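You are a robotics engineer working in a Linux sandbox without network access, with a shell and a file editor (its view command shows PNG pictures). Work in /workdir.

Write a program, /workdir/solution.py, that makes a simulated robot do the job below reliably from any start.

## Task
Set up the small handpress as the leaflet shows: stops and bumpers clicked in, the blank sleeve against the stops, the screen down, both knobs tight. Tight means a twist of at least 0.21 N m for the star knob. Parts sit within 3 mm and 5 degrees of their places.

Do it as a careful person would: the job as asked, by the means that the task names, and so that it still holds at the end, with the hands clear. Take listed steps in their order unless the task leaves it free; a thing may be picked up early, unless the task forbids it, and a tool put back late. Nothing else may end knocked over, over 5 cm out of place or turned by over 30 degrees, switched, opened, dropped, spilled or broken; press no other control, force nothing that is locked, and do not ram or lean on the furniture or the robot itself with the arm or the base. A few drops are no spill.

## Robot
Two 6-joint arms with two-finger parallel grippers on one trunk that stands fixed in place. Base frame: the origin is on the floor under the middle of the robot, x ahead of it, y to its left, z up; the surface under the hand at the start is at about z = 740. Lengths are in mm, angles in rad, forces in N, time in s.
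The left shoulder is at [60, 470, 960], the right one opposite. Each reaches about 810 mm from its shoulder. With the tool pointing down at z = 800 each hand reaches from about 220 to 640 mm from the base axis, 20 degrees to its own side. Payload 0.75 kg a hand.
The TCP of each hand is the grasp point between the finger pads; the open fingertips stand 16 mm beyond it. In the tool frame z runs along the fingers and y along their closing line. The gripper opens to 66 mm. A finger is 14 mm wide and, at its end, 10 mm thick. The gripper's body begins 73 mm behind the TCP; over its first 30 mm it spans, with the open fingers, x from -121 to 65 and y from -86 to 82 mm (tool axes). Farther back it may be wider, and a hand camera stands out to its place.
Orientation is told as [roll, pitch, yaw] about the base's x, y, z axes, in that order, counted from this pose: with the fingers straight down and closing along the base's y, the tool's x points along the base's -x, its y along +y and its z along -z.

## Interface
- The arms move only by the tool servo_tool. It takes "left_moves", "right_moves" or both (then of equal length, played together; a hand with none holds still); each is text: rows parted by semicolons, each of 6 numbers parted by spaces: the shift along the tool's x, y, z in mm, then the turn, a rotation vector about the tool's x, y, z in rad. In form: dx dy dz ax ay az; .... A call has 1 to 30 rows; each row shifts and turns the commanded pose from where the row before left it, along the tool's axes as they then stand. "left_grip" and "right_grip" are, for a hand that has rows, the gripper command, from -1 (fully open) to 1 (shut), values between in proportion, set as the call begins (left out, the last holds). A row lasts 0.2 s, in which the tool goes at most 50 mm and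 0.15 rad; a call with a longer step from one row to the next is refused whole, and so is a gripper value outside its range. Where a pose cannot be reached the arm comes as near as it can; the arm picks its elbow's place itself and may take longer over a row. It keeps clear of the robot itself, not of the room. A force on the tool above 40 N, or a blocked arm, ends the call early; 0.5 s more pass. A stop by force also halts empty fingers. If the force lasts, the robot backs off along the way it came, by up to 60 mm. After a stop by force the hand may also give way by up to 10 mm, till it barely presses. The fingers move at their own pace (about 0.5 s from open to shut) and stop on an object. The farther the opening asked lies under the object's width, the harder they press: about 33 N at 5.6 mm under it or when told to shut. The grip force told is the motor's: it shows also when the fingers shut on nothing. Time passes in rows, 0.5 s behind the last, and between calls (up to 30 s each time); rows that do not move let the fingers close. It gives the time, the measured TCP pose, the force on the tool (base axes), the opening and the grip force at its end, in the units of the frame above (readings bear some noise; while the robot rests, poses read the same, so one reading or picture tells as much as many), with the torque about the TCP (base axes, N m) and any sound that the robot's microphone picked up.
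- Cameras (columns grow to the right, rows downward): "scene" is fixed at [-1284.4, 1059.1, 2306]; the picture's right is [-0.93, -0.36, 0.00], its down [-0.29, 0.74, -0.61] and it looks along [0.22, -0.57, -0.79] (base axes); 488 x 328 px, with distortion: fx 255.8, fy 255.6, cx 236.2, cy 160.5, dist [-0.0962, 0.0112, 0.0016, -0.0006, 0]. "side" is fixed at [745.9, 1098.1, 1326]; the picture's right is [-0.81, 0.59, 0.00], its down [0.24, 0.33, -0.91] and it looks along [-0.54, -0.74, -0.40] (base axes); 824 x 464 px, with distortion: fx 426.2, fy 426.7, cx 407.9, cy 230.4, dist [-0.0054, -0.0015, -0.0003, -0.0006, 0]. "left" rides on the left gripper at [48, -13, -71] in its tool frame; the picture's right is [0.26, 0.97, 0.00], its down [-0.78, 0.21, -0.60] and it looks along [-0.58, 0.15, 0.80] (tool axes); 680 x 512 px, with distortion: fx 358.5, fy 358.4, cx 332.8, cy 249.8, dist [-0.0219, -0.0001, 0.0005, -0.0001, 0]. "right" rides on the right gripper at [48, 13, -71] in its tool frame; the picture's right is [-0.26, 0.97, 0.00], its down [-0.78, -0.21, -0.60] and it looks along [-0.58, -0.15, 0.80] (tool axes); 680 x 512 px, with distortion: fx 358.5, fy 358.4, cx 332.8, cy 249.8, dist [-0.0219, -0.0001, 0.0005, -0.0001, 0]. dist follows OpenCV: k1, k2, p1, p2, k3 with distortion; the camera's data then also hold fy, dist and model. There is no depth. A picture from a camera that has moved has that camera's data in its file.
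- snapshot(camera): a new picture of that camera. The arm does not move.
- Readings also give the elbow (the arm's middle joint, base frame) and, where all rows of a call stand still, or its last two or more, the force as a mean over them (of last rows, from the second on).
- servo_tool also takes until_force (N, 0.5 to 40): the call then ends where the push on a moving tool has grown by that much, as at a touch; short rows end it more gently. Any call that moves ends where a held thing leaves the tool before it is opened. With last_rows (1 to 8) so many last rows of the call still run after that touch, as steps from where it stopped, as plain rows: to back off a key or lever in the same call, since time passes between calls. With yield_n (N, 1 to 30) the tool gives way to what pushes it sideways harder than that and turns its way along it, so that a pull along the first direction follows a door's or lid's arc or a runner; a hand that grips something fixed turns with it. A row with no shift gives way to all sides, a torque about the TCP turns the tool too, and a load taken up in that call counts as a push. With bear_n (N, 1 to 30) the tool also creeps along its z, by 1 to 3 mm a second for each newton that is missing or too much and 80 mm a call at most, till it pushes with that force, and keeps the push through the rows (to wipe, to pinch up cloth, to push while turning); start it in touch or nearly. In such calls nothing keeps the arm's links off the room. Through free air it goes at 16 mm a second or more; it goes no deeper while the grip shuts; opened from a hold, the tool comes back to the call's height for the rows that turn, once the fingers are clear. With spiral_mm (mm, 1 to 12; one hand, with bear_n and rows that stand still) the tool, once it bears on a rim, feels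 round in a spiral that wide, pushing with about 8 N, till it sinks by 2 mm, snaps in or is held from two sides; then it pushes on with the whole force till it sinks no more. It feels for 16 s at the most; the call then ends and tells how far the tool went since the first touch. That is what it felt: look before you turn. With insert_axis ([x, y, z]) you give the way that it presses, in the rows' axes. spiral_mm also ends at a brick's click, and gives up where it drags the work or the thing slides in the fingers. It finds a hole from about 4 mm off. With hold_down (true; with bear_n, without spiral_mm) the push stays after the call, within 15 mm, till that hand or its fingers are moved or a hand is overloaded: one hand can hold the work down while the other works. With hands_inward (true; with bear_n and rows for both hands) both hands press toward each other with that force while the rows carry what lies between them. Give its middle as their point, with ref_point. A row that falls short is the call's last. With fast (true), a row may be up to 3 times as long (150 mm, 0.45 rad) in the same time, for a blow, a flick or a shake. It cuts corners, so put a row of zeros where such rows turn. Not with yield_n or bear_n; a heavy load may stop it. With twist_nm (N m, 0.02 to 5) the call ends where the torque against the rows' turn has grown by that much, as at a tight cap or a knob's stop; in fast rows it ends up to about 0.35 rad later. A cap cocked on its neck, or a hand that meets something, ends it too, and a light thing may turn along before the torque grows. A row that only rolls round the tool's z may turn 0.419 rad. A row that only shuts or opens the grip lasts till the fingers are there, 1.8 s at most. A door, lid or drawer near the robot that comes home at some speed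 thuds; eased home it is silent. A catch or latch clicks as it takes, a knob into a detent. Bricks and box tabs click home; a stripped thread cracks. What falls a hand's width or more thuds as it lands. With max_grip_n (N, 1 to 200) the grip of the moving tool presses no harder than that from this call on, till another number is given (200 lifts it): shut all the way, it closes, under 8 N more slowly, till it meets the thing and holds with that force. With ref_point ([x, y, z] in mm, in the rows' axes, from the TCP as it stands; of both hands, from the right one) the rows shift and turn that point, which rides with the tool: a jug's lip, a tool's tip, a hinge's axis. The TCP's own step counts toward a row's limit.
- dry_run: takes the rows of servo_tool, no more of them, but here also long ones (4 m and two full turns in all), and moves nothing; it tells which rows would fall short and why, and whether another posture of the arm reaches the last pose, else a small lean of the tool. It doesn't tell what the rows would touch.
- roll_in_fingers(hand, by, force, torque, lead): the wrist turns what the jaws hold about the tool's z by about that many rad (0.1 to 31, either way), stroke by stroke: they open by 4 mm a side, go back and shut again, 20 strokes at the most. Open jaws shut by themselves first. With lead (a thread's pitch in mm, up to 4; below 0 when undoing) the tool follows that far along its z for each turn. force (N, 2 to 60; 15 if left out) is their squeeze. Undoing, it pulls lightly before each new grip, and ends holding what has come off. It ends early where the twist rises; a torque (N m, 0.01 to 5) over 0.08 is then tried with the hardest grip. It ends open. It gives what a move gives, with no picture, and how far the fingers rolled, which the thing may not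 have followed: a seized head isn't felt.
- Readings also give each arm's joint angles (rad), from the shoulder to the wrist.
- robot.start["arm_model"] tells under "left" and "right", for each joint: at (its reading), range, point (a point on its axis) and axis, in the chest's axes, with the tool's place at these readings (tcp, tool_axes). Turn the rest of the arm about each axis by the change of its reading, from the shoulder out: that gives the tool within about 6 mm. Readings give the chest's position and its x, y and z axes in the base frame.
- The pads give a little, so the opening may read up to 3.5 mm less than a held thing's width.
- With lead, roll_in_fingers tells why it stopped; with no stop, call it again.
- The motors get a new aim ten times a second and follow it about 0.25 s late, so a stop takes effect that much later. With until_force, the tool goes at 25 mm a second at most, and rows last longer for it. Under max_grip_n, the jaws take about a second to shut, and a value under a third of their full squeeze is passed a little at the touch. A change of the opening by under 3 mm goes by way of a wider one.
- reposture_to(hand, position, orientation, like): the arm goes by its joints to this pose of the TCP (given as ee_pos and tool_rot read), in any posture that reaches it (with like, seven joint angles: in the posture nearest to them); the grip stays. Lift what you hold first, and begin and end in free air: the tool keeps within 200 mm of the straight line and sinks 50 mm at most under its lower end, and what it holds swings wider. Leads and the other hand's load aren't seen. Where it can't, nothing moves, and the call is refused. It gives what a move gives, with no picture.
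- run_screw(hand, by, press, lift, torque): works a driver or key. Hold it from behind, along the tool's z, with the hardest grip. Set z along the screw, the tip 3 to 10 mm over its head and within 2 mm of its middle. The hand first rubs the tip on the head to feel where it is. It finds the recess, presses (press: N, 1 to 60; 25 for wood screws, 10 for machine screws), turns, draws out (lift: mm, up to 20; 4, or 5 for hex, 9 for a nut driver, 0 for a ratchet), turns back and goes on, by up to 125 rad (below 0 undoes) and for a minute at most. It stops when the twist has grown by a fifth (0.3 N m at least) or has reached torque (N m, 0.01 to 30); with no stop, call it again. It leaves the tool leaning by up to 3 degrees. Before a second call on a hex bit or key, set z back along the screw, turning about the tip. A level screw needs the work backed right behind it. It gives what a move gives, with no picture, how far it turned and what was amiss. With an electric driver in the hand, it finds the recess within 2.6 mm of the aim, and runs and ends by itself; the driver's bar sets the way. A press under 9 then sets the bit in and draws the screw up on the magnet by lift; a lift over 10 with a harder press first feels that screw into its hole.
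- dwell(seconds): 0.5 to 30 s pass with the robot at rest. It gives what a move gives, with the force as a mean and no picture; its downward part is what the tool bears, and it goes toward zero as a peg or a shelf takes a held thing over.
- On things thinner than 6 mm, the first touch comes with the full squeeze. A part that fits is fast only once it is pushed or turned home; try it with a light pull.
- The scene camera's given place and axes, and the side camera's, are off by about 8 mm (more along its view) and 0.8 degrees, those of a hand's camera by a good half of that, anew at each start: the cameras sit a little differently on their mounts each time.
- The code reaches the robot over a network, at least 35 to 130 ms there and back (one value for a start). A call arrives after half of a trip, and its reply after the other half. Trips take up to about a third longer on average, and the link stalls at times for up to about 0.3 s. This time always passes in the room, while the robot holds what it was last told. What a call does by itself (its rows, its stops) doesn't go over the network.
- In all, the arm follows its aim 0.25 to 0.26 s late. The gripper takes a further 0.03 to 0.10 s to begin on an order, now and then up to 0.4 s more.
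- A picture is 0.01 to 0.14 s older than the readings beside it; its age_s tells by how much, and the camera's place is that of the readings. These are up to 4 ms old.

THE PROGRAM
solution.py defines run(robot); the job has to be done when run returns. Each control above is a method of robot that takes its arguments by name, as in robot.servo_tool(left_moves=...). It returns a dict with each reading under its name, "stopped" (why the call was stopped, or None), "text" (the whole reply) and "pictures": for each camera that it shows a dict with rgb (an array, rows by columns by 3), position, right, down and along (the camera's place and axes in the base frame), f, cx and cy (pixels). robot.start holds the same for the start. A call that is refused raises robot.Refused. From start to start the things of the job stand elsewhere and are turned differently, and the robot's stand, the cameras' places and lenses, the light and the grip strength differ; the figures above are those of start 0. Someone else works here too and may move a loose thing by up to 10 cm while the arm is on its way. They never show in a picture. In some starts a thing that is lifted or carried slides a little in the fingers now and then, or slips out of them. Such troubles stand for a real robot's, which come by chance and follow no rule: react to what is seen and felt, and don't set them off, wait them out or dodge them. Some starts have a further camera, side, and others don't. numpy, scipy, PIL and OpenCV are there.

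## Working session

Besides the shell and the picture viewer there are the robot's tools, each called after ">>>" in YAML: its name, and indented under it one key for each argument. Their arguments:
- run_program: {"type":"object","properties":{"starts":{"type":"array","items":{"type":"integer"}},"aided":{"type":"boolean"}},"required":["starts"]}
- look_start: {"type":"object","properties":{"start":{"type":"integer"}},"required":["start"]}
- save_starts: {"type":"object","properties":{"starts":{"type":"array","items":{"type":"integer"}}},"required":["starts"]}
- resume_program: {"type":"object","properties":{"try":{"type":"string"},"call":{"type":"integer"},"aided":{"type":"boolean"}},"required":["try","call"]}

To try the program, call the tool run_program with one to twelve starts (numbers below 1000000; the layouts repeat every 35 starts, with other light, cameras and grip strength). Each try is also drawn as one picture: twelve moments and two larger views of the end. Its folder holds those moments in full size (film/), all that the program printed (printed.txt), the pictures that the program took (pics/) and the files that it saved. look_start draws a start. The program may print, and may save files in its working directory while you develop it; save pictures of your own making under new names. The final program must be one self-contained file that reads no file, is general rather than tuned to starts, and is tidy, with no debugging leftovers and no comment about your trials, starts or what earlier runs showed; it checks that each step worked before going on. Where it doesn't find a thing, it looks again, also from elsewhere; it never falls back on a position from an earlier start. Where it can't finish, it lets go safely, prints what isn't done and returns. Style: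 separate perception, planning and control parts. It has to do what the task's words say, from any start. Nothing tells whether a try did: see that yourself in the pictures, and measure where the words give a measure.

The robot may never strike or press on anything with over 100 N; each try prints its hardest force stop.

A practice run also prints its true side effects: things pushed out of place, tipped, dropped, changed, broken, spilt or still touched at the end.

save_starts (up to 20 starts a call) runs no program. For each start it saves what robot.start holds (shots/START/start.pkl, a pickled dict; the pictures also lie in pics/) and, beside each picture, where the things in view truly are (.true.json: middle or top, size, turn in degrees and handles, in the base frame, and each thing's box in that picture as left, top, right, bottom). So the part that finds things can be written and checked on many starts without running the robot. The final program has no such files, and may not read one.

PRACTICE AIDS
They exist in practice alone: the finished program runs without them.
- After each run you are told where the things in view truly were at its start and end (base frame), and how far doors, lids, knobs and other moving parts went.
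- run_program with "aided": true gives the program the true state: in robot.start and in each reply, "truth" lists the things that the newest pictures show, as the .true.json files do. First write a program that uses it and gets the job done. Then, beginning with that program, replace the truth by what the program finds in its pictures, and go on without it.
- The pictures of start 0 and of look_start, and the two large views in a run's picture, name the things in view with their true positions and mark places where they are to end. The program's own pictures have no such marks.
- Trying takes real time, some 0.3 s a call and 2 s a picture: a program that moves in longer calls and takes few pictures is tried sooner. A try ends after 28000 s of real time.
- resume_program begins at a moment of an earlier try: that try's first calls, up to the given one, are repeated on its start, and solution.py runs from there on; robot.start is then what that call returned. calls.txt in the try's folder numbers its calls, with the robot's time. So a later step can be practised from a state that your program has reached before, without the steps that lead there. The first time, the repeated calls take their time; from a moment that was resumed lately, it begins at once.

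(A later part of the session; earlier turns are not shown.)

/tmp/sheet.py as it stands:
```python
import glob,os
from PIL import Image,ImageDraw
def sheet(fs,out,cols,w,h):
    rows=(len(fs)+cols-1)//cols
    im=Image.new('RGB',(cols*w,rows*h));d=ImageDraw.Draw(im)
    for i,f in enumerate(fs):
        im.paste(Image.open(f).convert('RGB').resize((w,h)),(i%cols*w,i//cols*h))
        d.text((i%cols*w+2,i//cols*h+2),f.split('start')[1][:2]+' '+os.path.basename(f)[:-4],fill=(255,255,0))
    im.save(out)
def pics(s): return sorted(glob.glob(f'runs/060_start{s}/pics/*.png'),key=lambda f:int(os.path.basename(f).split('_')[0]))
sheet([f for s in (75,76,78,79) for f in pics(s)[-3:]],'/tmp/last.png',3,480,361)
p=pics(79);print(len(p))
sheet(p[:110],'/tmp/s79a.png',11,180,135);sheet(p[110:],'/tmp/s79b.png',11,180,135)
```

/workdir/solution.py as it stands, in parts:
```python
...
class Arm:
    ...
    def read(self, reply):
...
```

View /tmp/last.png

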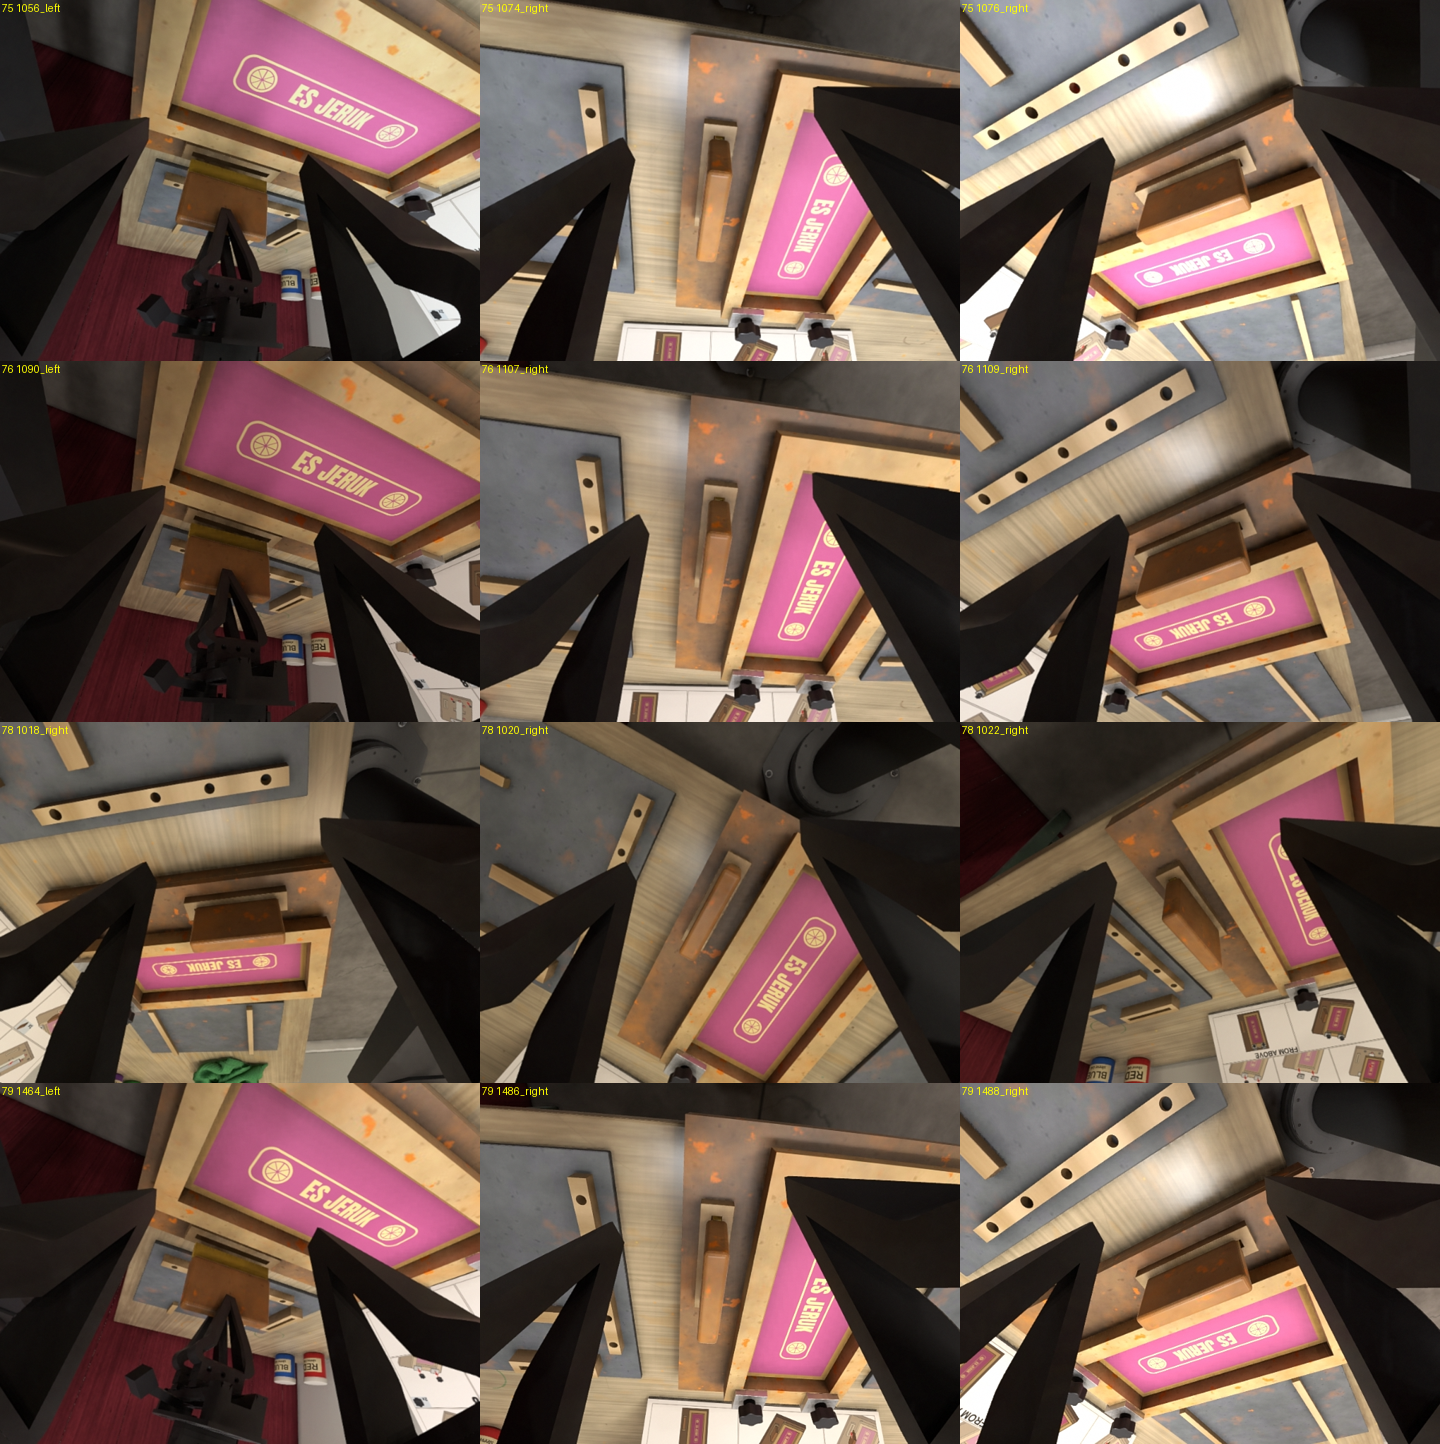

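View /tmp/s79b.png

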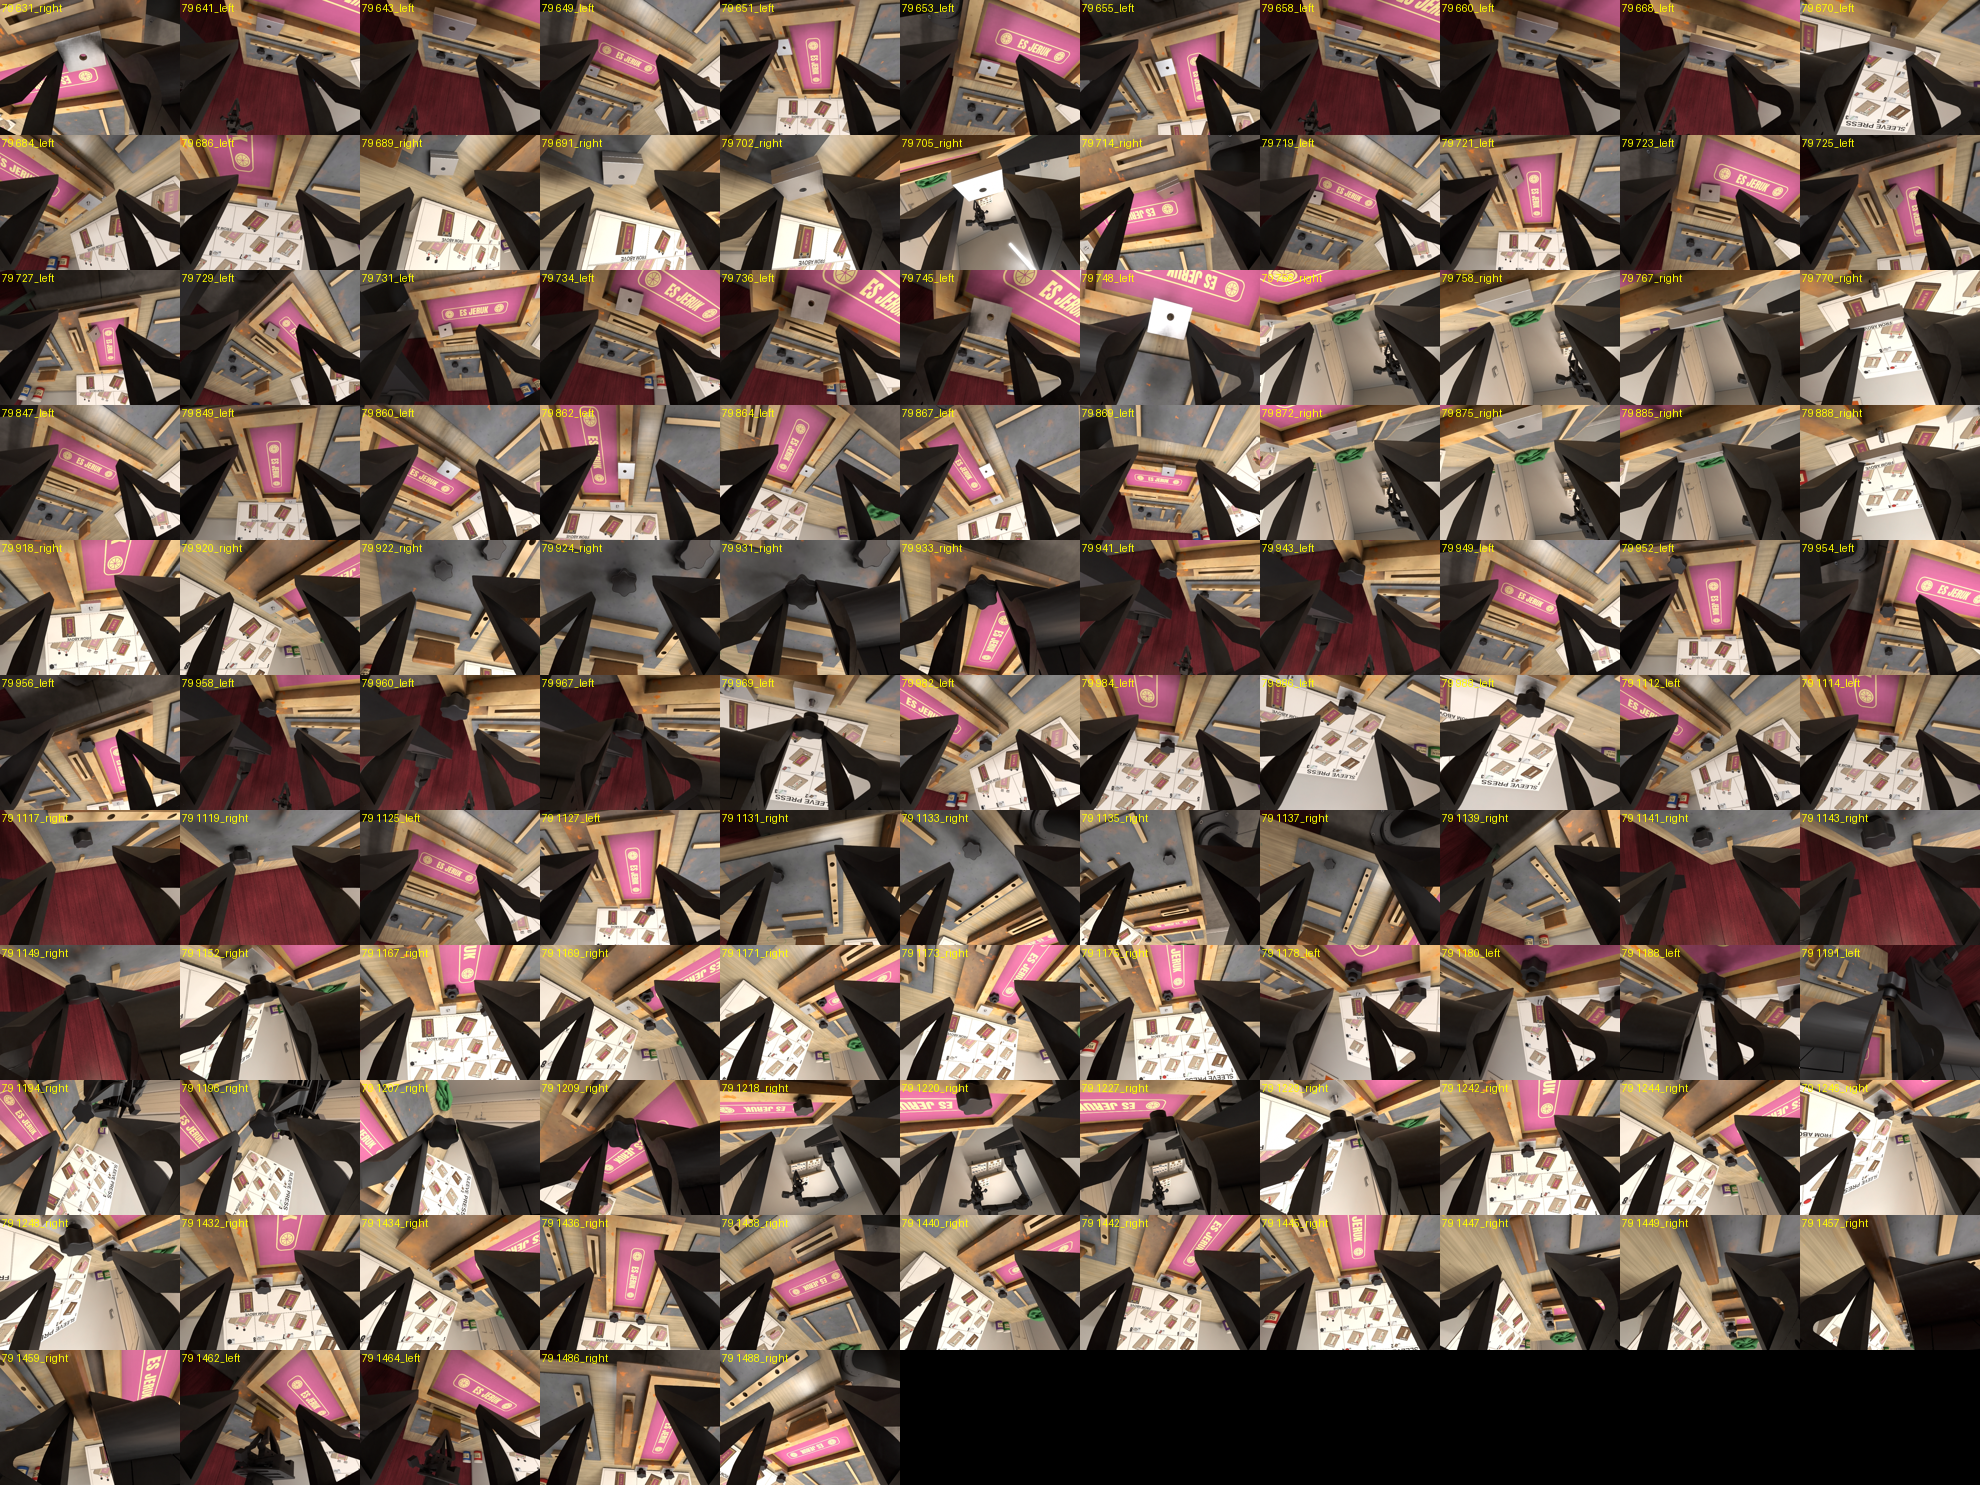

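```bash
cd /workdir && cat >> /tmp/sheet.py <<'E'
for s in (75,76,78):
    p=pics(s); sheet(p,f'/tmp/s{s}.png',13 if s!=76 else 14,150 if s!=76 else 140,113 if s!=76 else 105)
E
python3 /tmp/sheet.py
```

```text
225
```

View /tmp/s76.png

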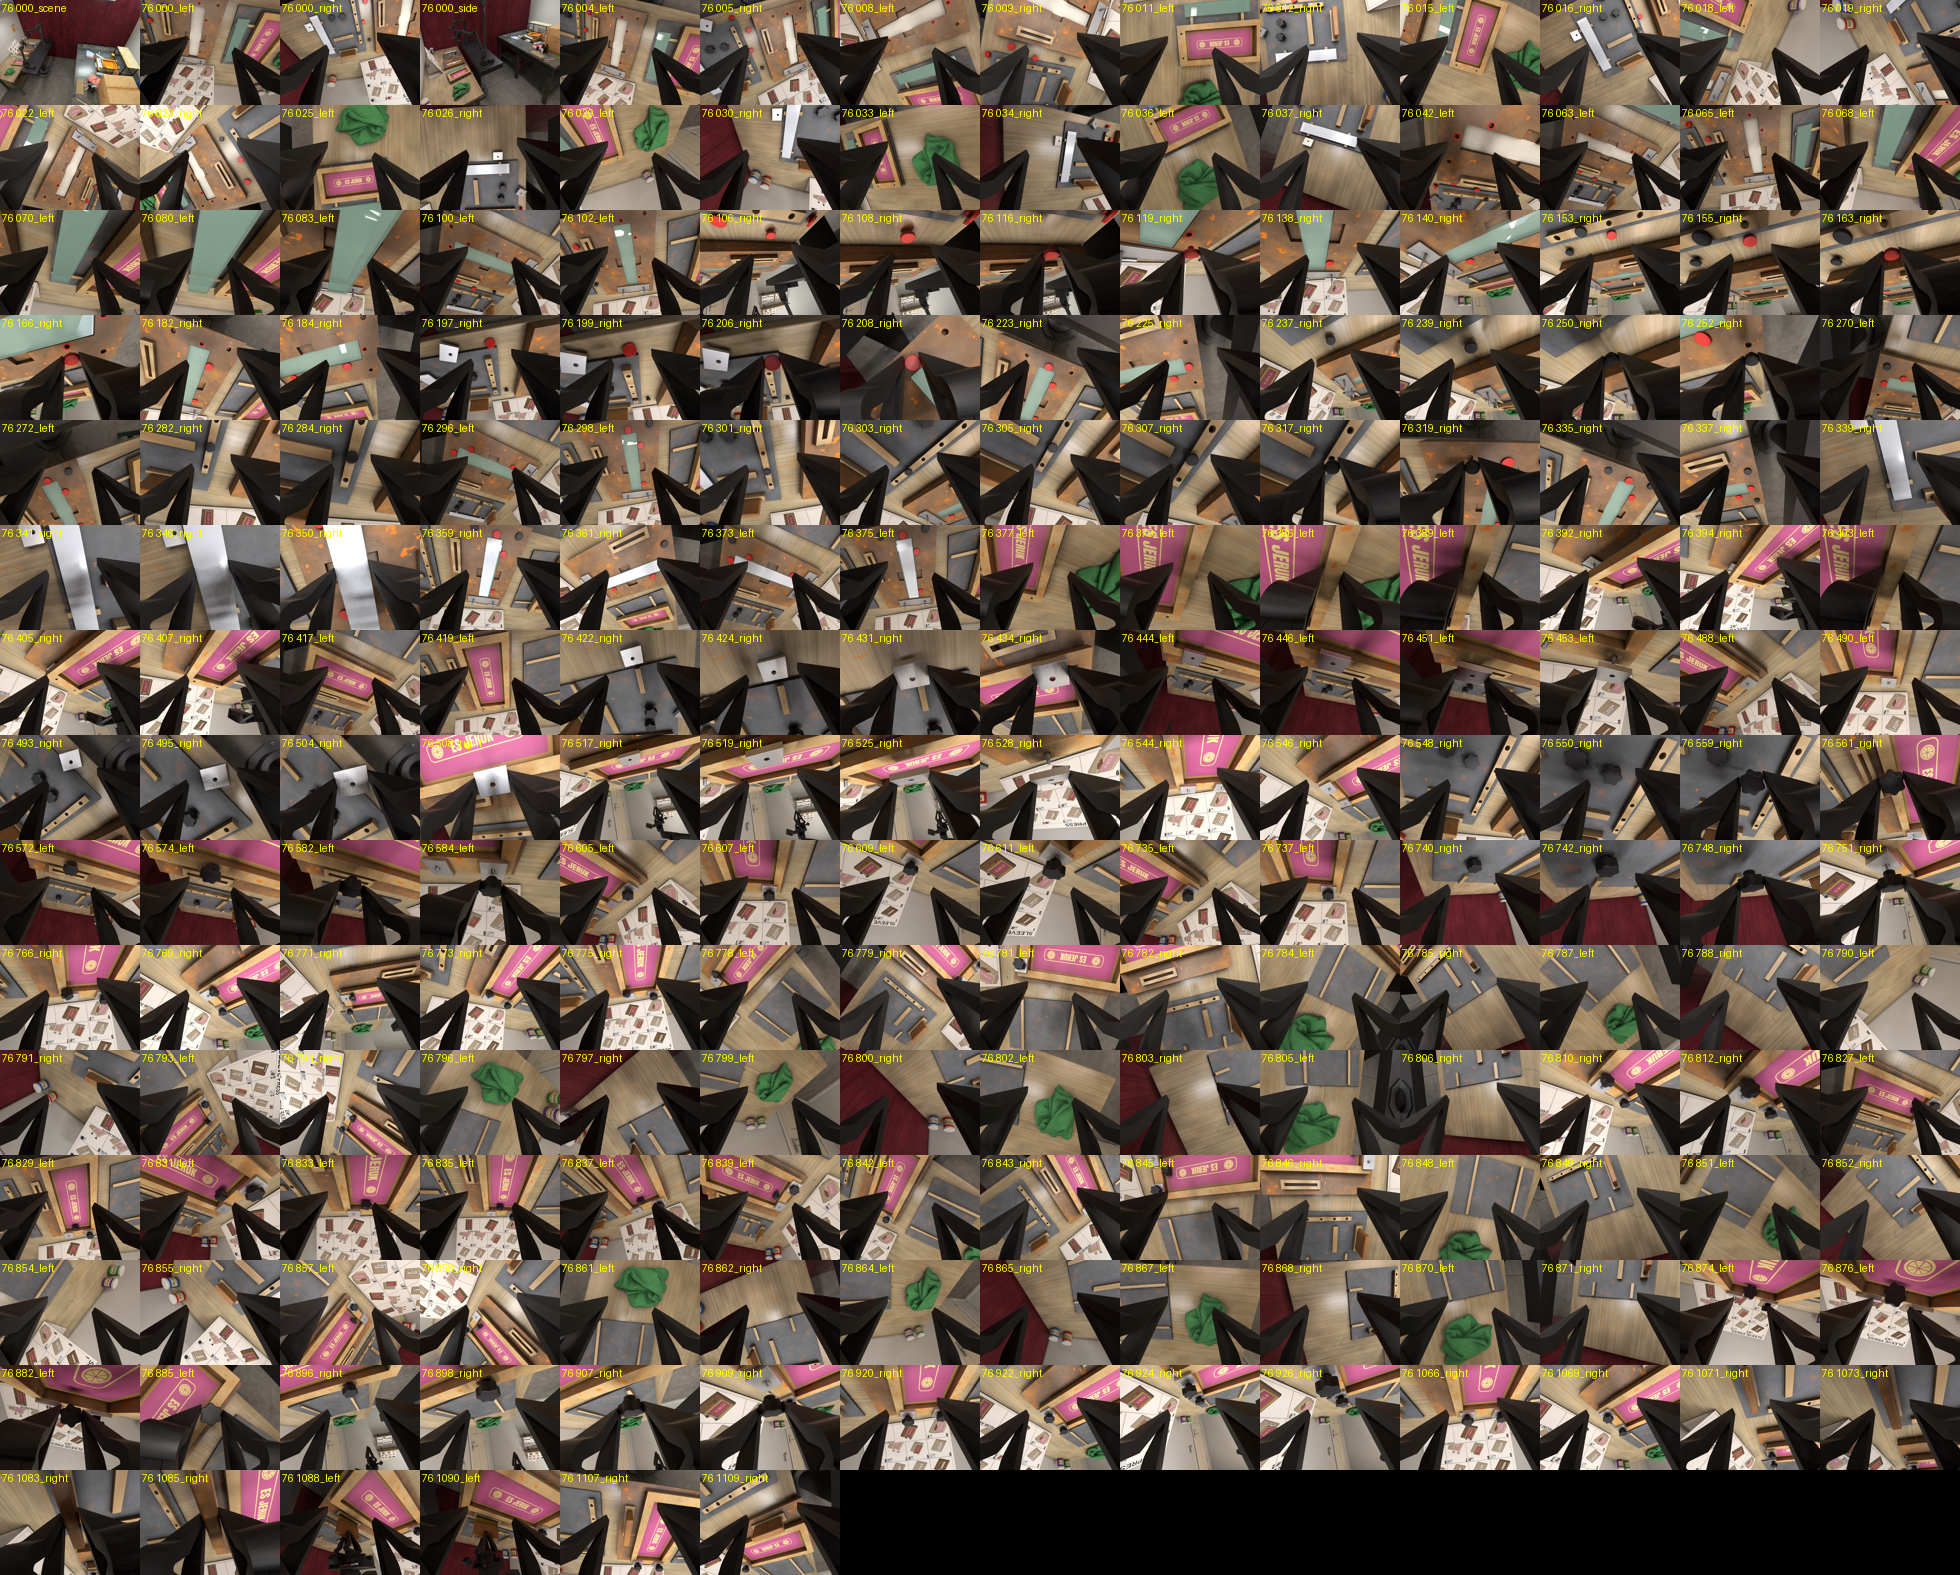

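View /tmp/s75.png

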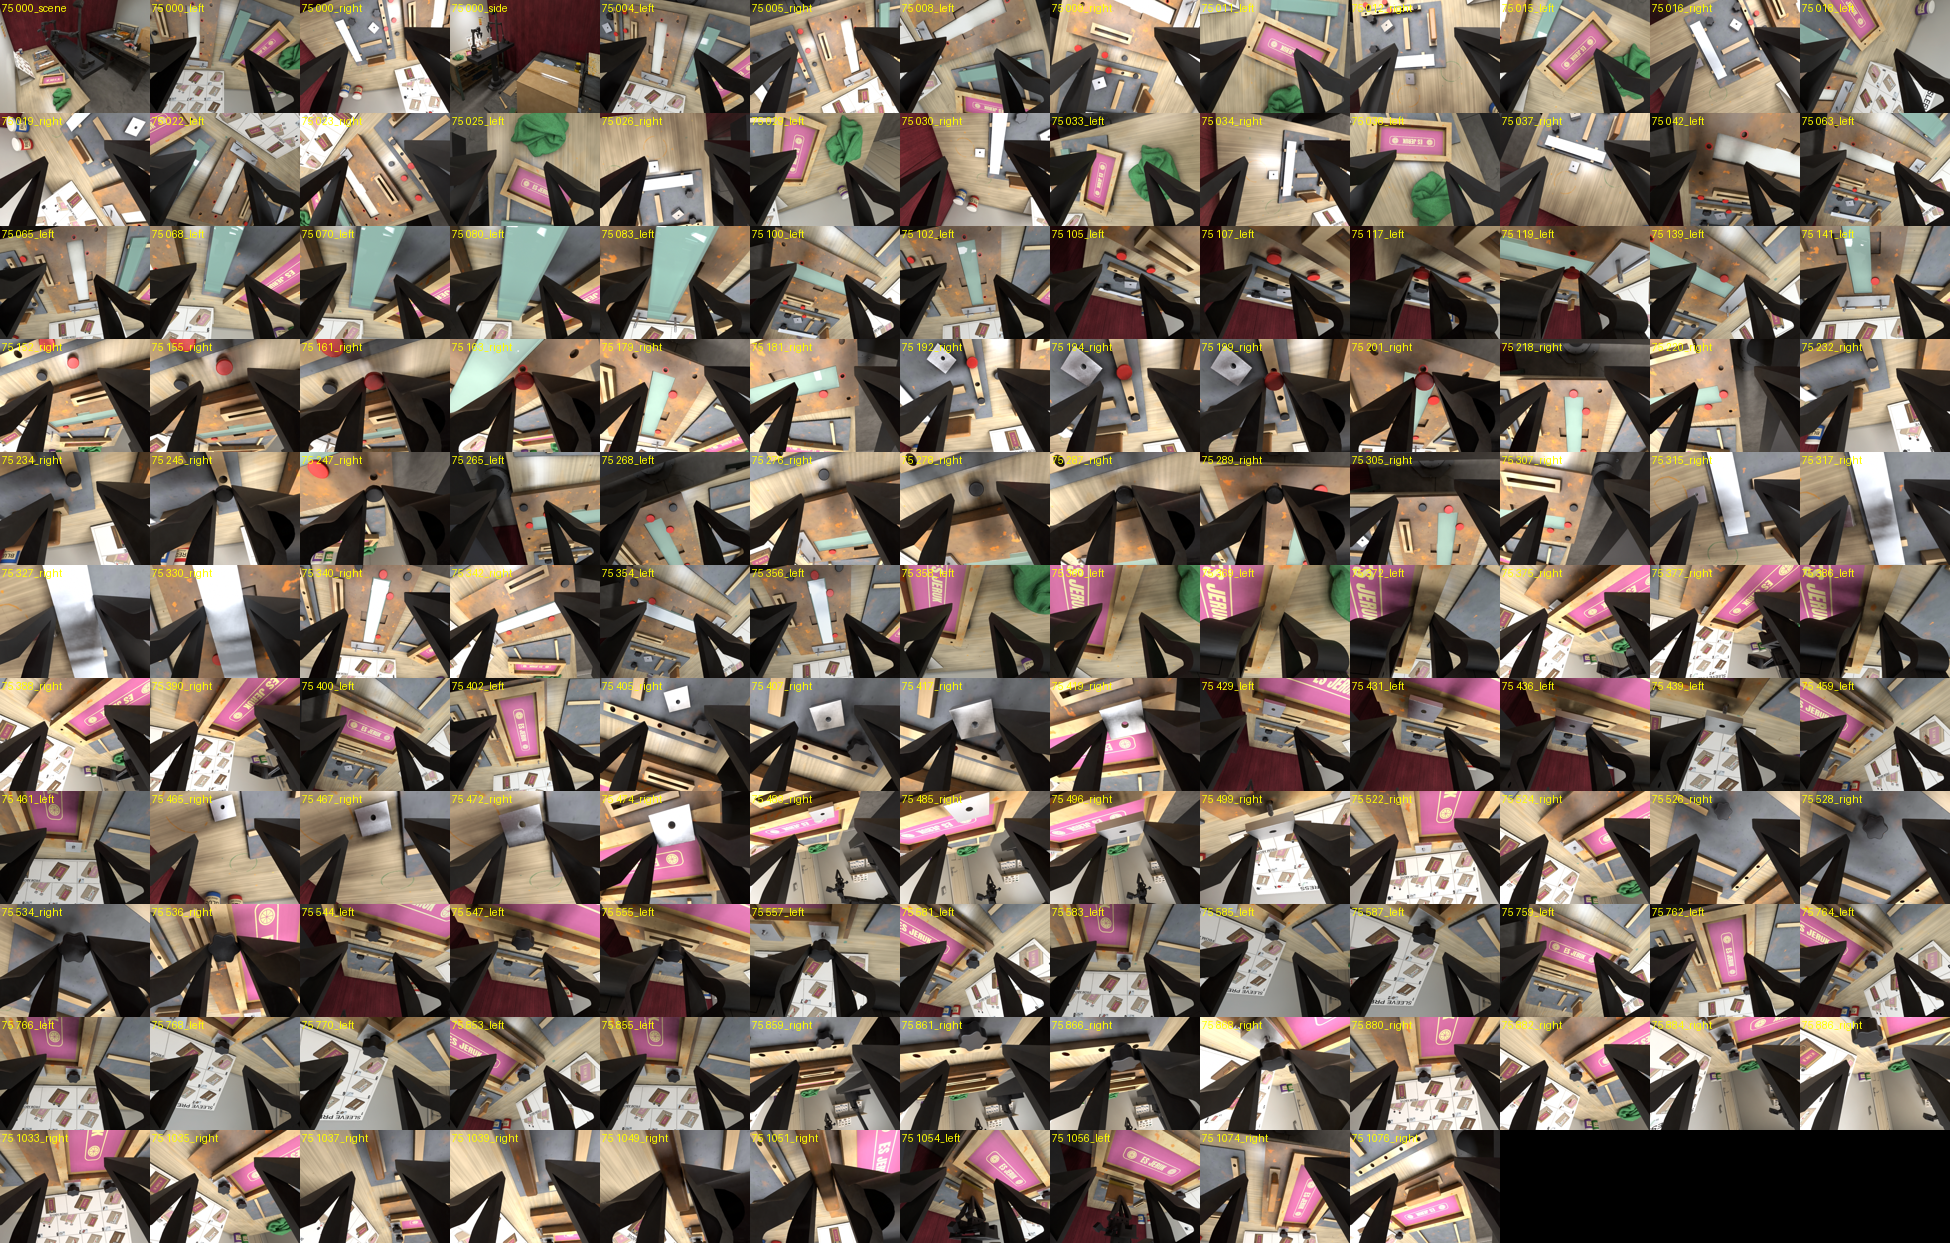

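View /tmp/s78.png

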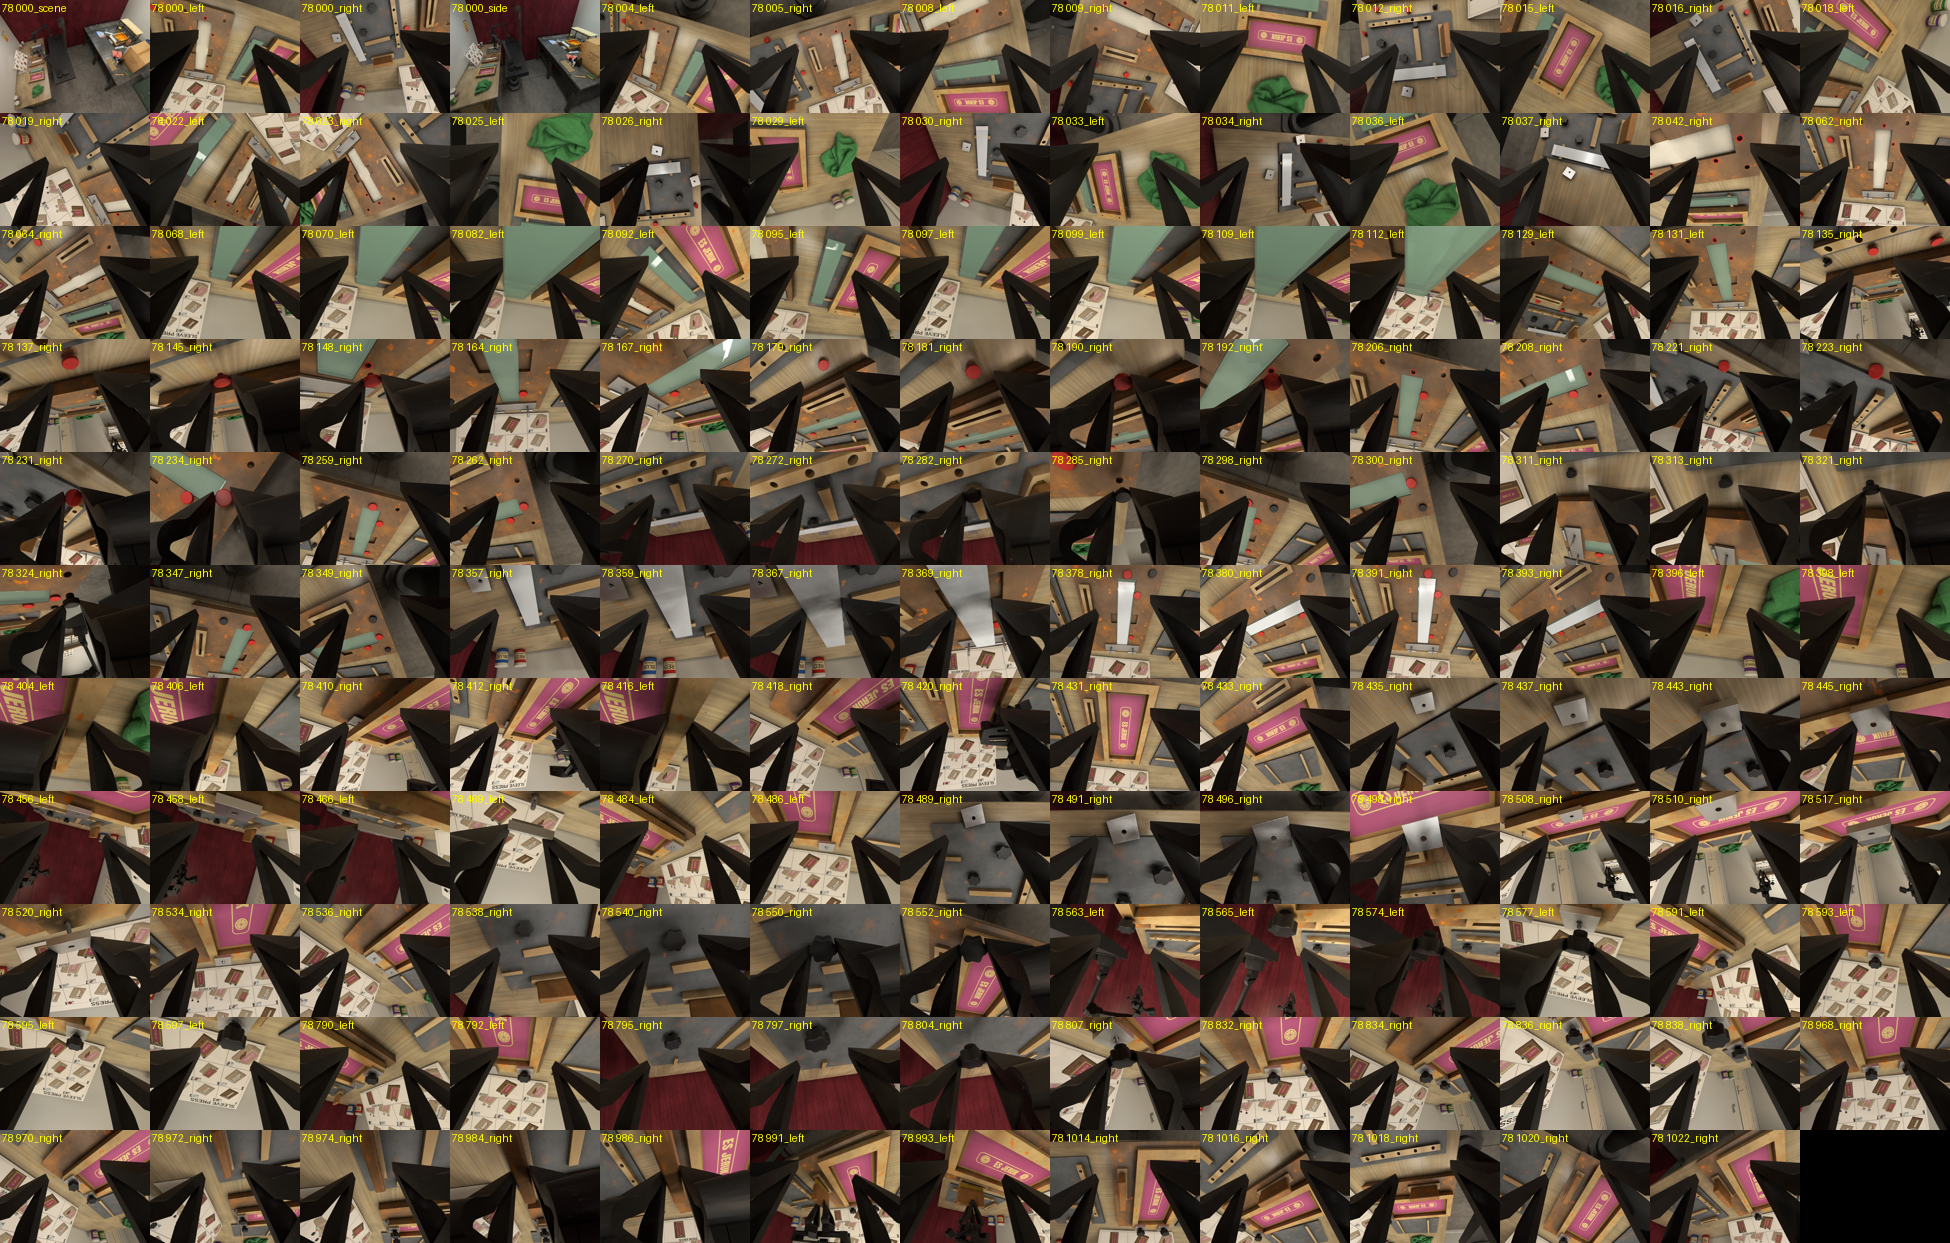

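View /tmp/s79a.png

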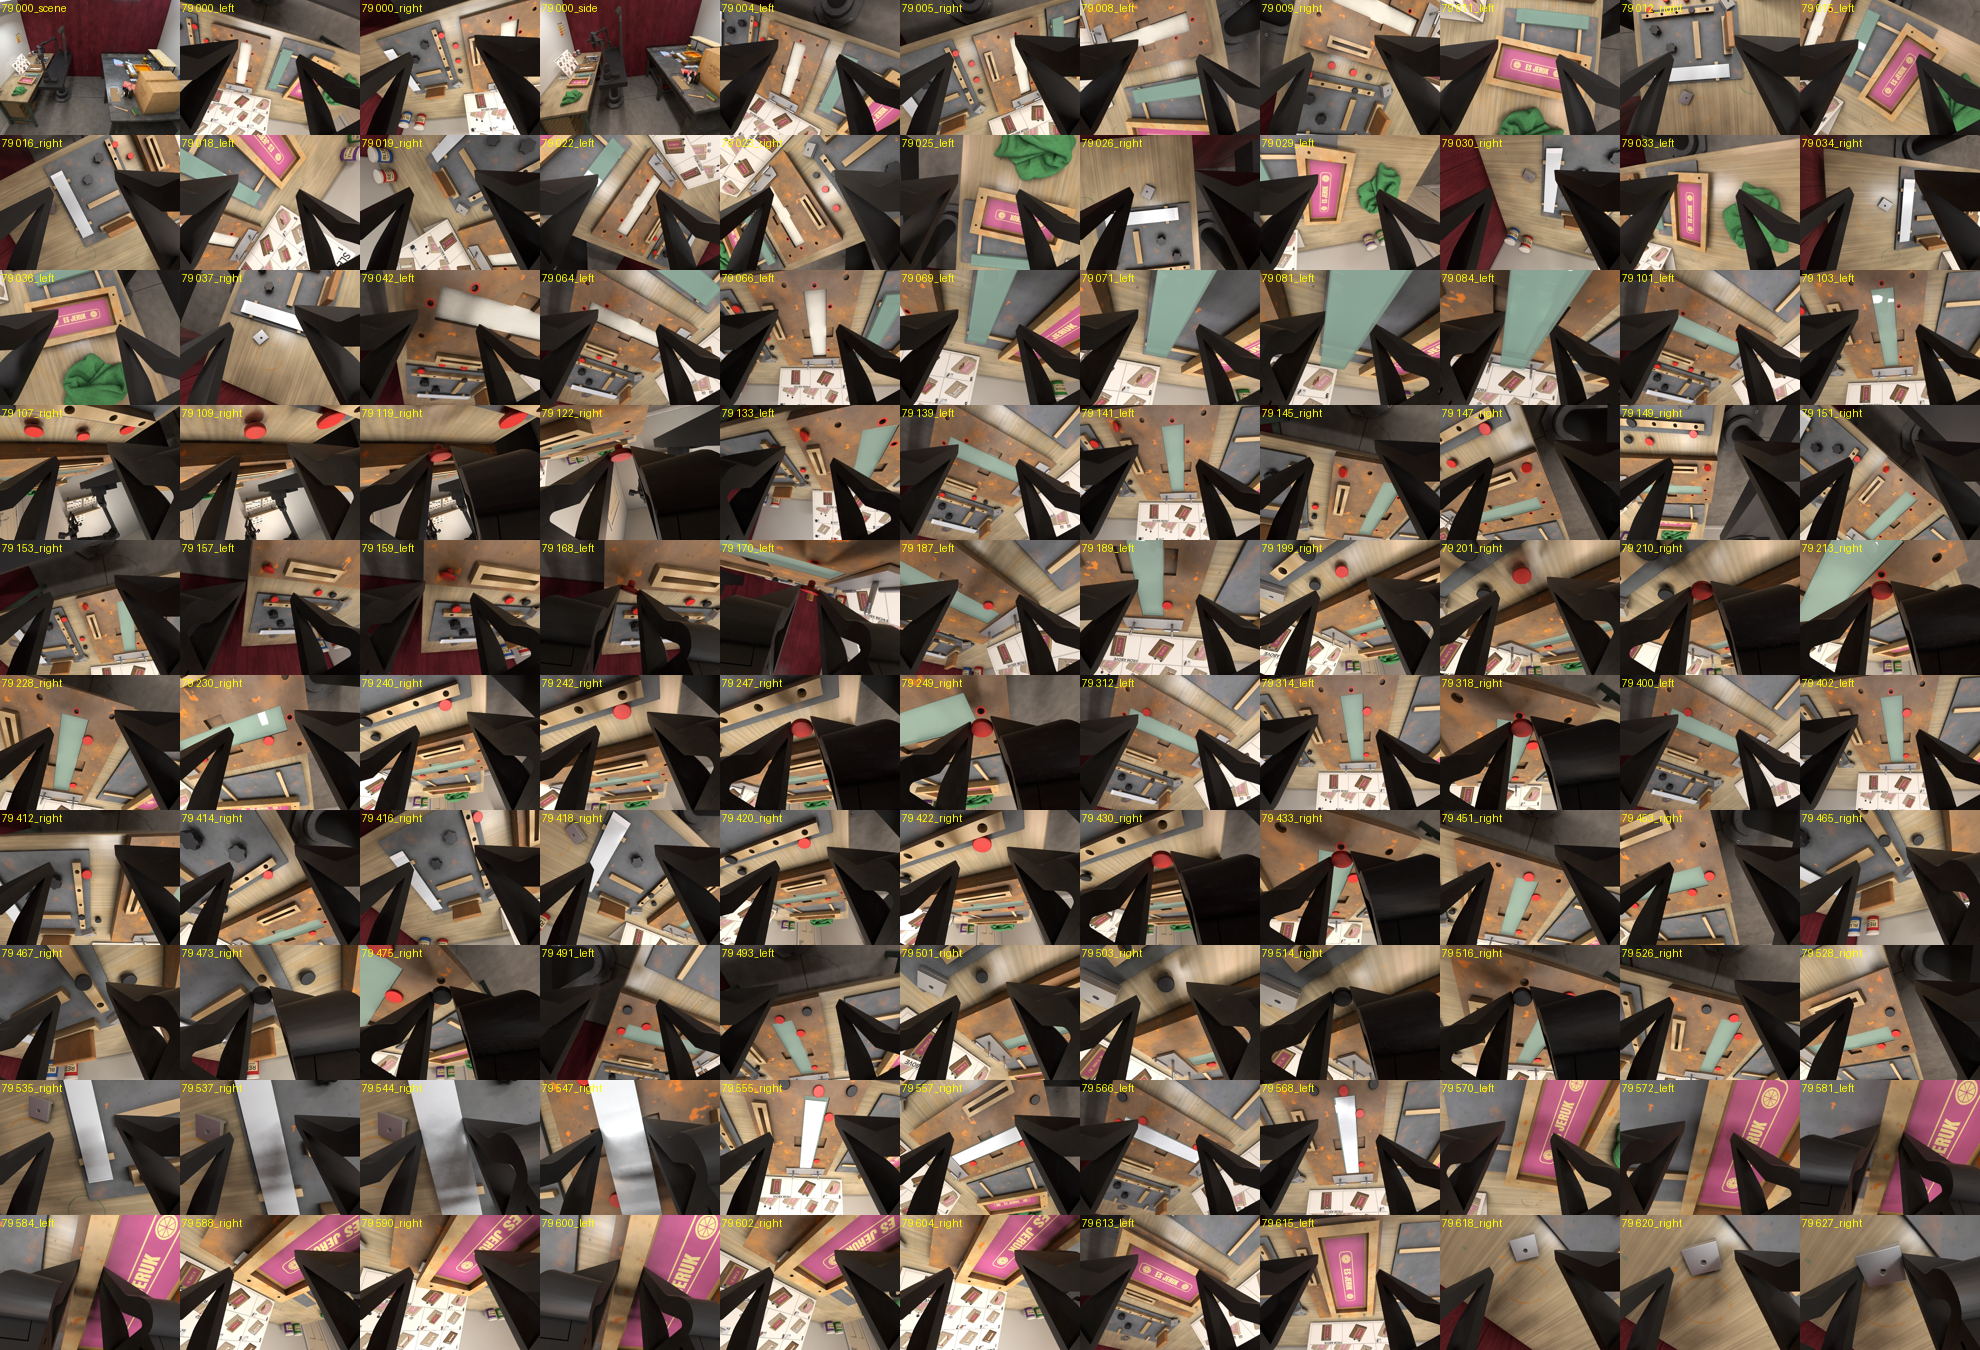

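```bash
cd /workdir && cat > /tmp/z.py <<'E'
exec(open('/tmp/sheet.py').read().split("def pics")[0])
a='runs/060_start76/pics/';b='runs/060_start79/pics/'
sheet([a+'751_right.png',a+'766_right.png',a+'769_right.png',b+'1152_right.png',b+'1167_right.png',b+'721_left.png'],'/tmp/z.png',3,600,452)
E
python3 /tmp/z.py; grep -n -iE "tight|twist" solution.py | head -30
```

```text
84:def nudged(T, twist):
85:    """T shifted by twist[:3] and turned about its own origin by twist[3:]."""
86:    return pose(T[:3, 3] + twist[:3], rot(twist[3:]) @ T[:3, :3])
89:def twist_between(A, B):
677:        """Change of each offset with a twist of the shape about a point."""
698:        T = nudged(T, robust_solve(rows, found, weight, 0.4 * reach, stiffness, twist_between(T, start)))
870:                    twist_between(view.pose, told) / self.SCATTER)
1264:        return twist_between(jaw.pose, T)[5] * (score > 0.4)
1267:        """The twist from a seat to a thing's pose, along the bed's axes."""
1269:        twist = min((twist_between(seat, twin) for twin in thing.kind.twins(local)), key=lambda t: t[3:] @ t[3:])
1270:        return twist * [1, 1, 1, 1, 1, bool(thing.kind.fold)]
1389:    """How tight poses are for a hand's body; infinite where it would touch something."""
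1904:        miss = twist_between(self.chain.forward(q), told) * weight
1960:        miss = weight @ np.r_[carry(T, point) - carry(self.tool, point), twist_between(self.tool, T)[3:]]
2027:            twists = np.array([twist_between(arm.chain.forward(a), arm.chain.forward(b))
2029:            count = int(max(np.linalg.norm(twists[:, :3], axis=1).max() / self.ROW_SHIFT,
2030:                            np.linalg.norm(twists[:, 3:], axis=1).max() / self.ROW_TURN) * 1.02) + 1
2095:        twists = np.array([twist_between(a, b) for a, b in zip(poses, poses[1:])])
2096:        rows = 6 * max(np.linalg.norm(twists[:, :3], axis=1).max() / self.ROW_SHIFT,
2097:                       np.linalg.norm(twists[:, 3:], axis=1).max() / self.ROW_TURN)
2117:    return nudged(A, share * twist_between(A, B))
2147:        twist = twist_between(A, B)
2148:        count = int(max(np.linalg.norm(twist[:3]), 250 * np.linalg.norm(twist[3:])) / step) + 1
2559:        thing.pose = nudged(goal, twist_between(goal, thing.pose) * [1, 1, 0, 0, 0, 1])
2677:    def stroke(self, begin, end, opening, step, twist):
2678:        """Returns whether the knob has stopped the turn with that much of a twist."""
2686:        stopped = self.rig.send({arm: arm.aims(self.path(end, step))}, twist_nm=twist)
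2694:    def tighten(self):
2700:        raise Failure("the knob does not get tight")
2719:        self.undoings = 0   # of tight knobs
```

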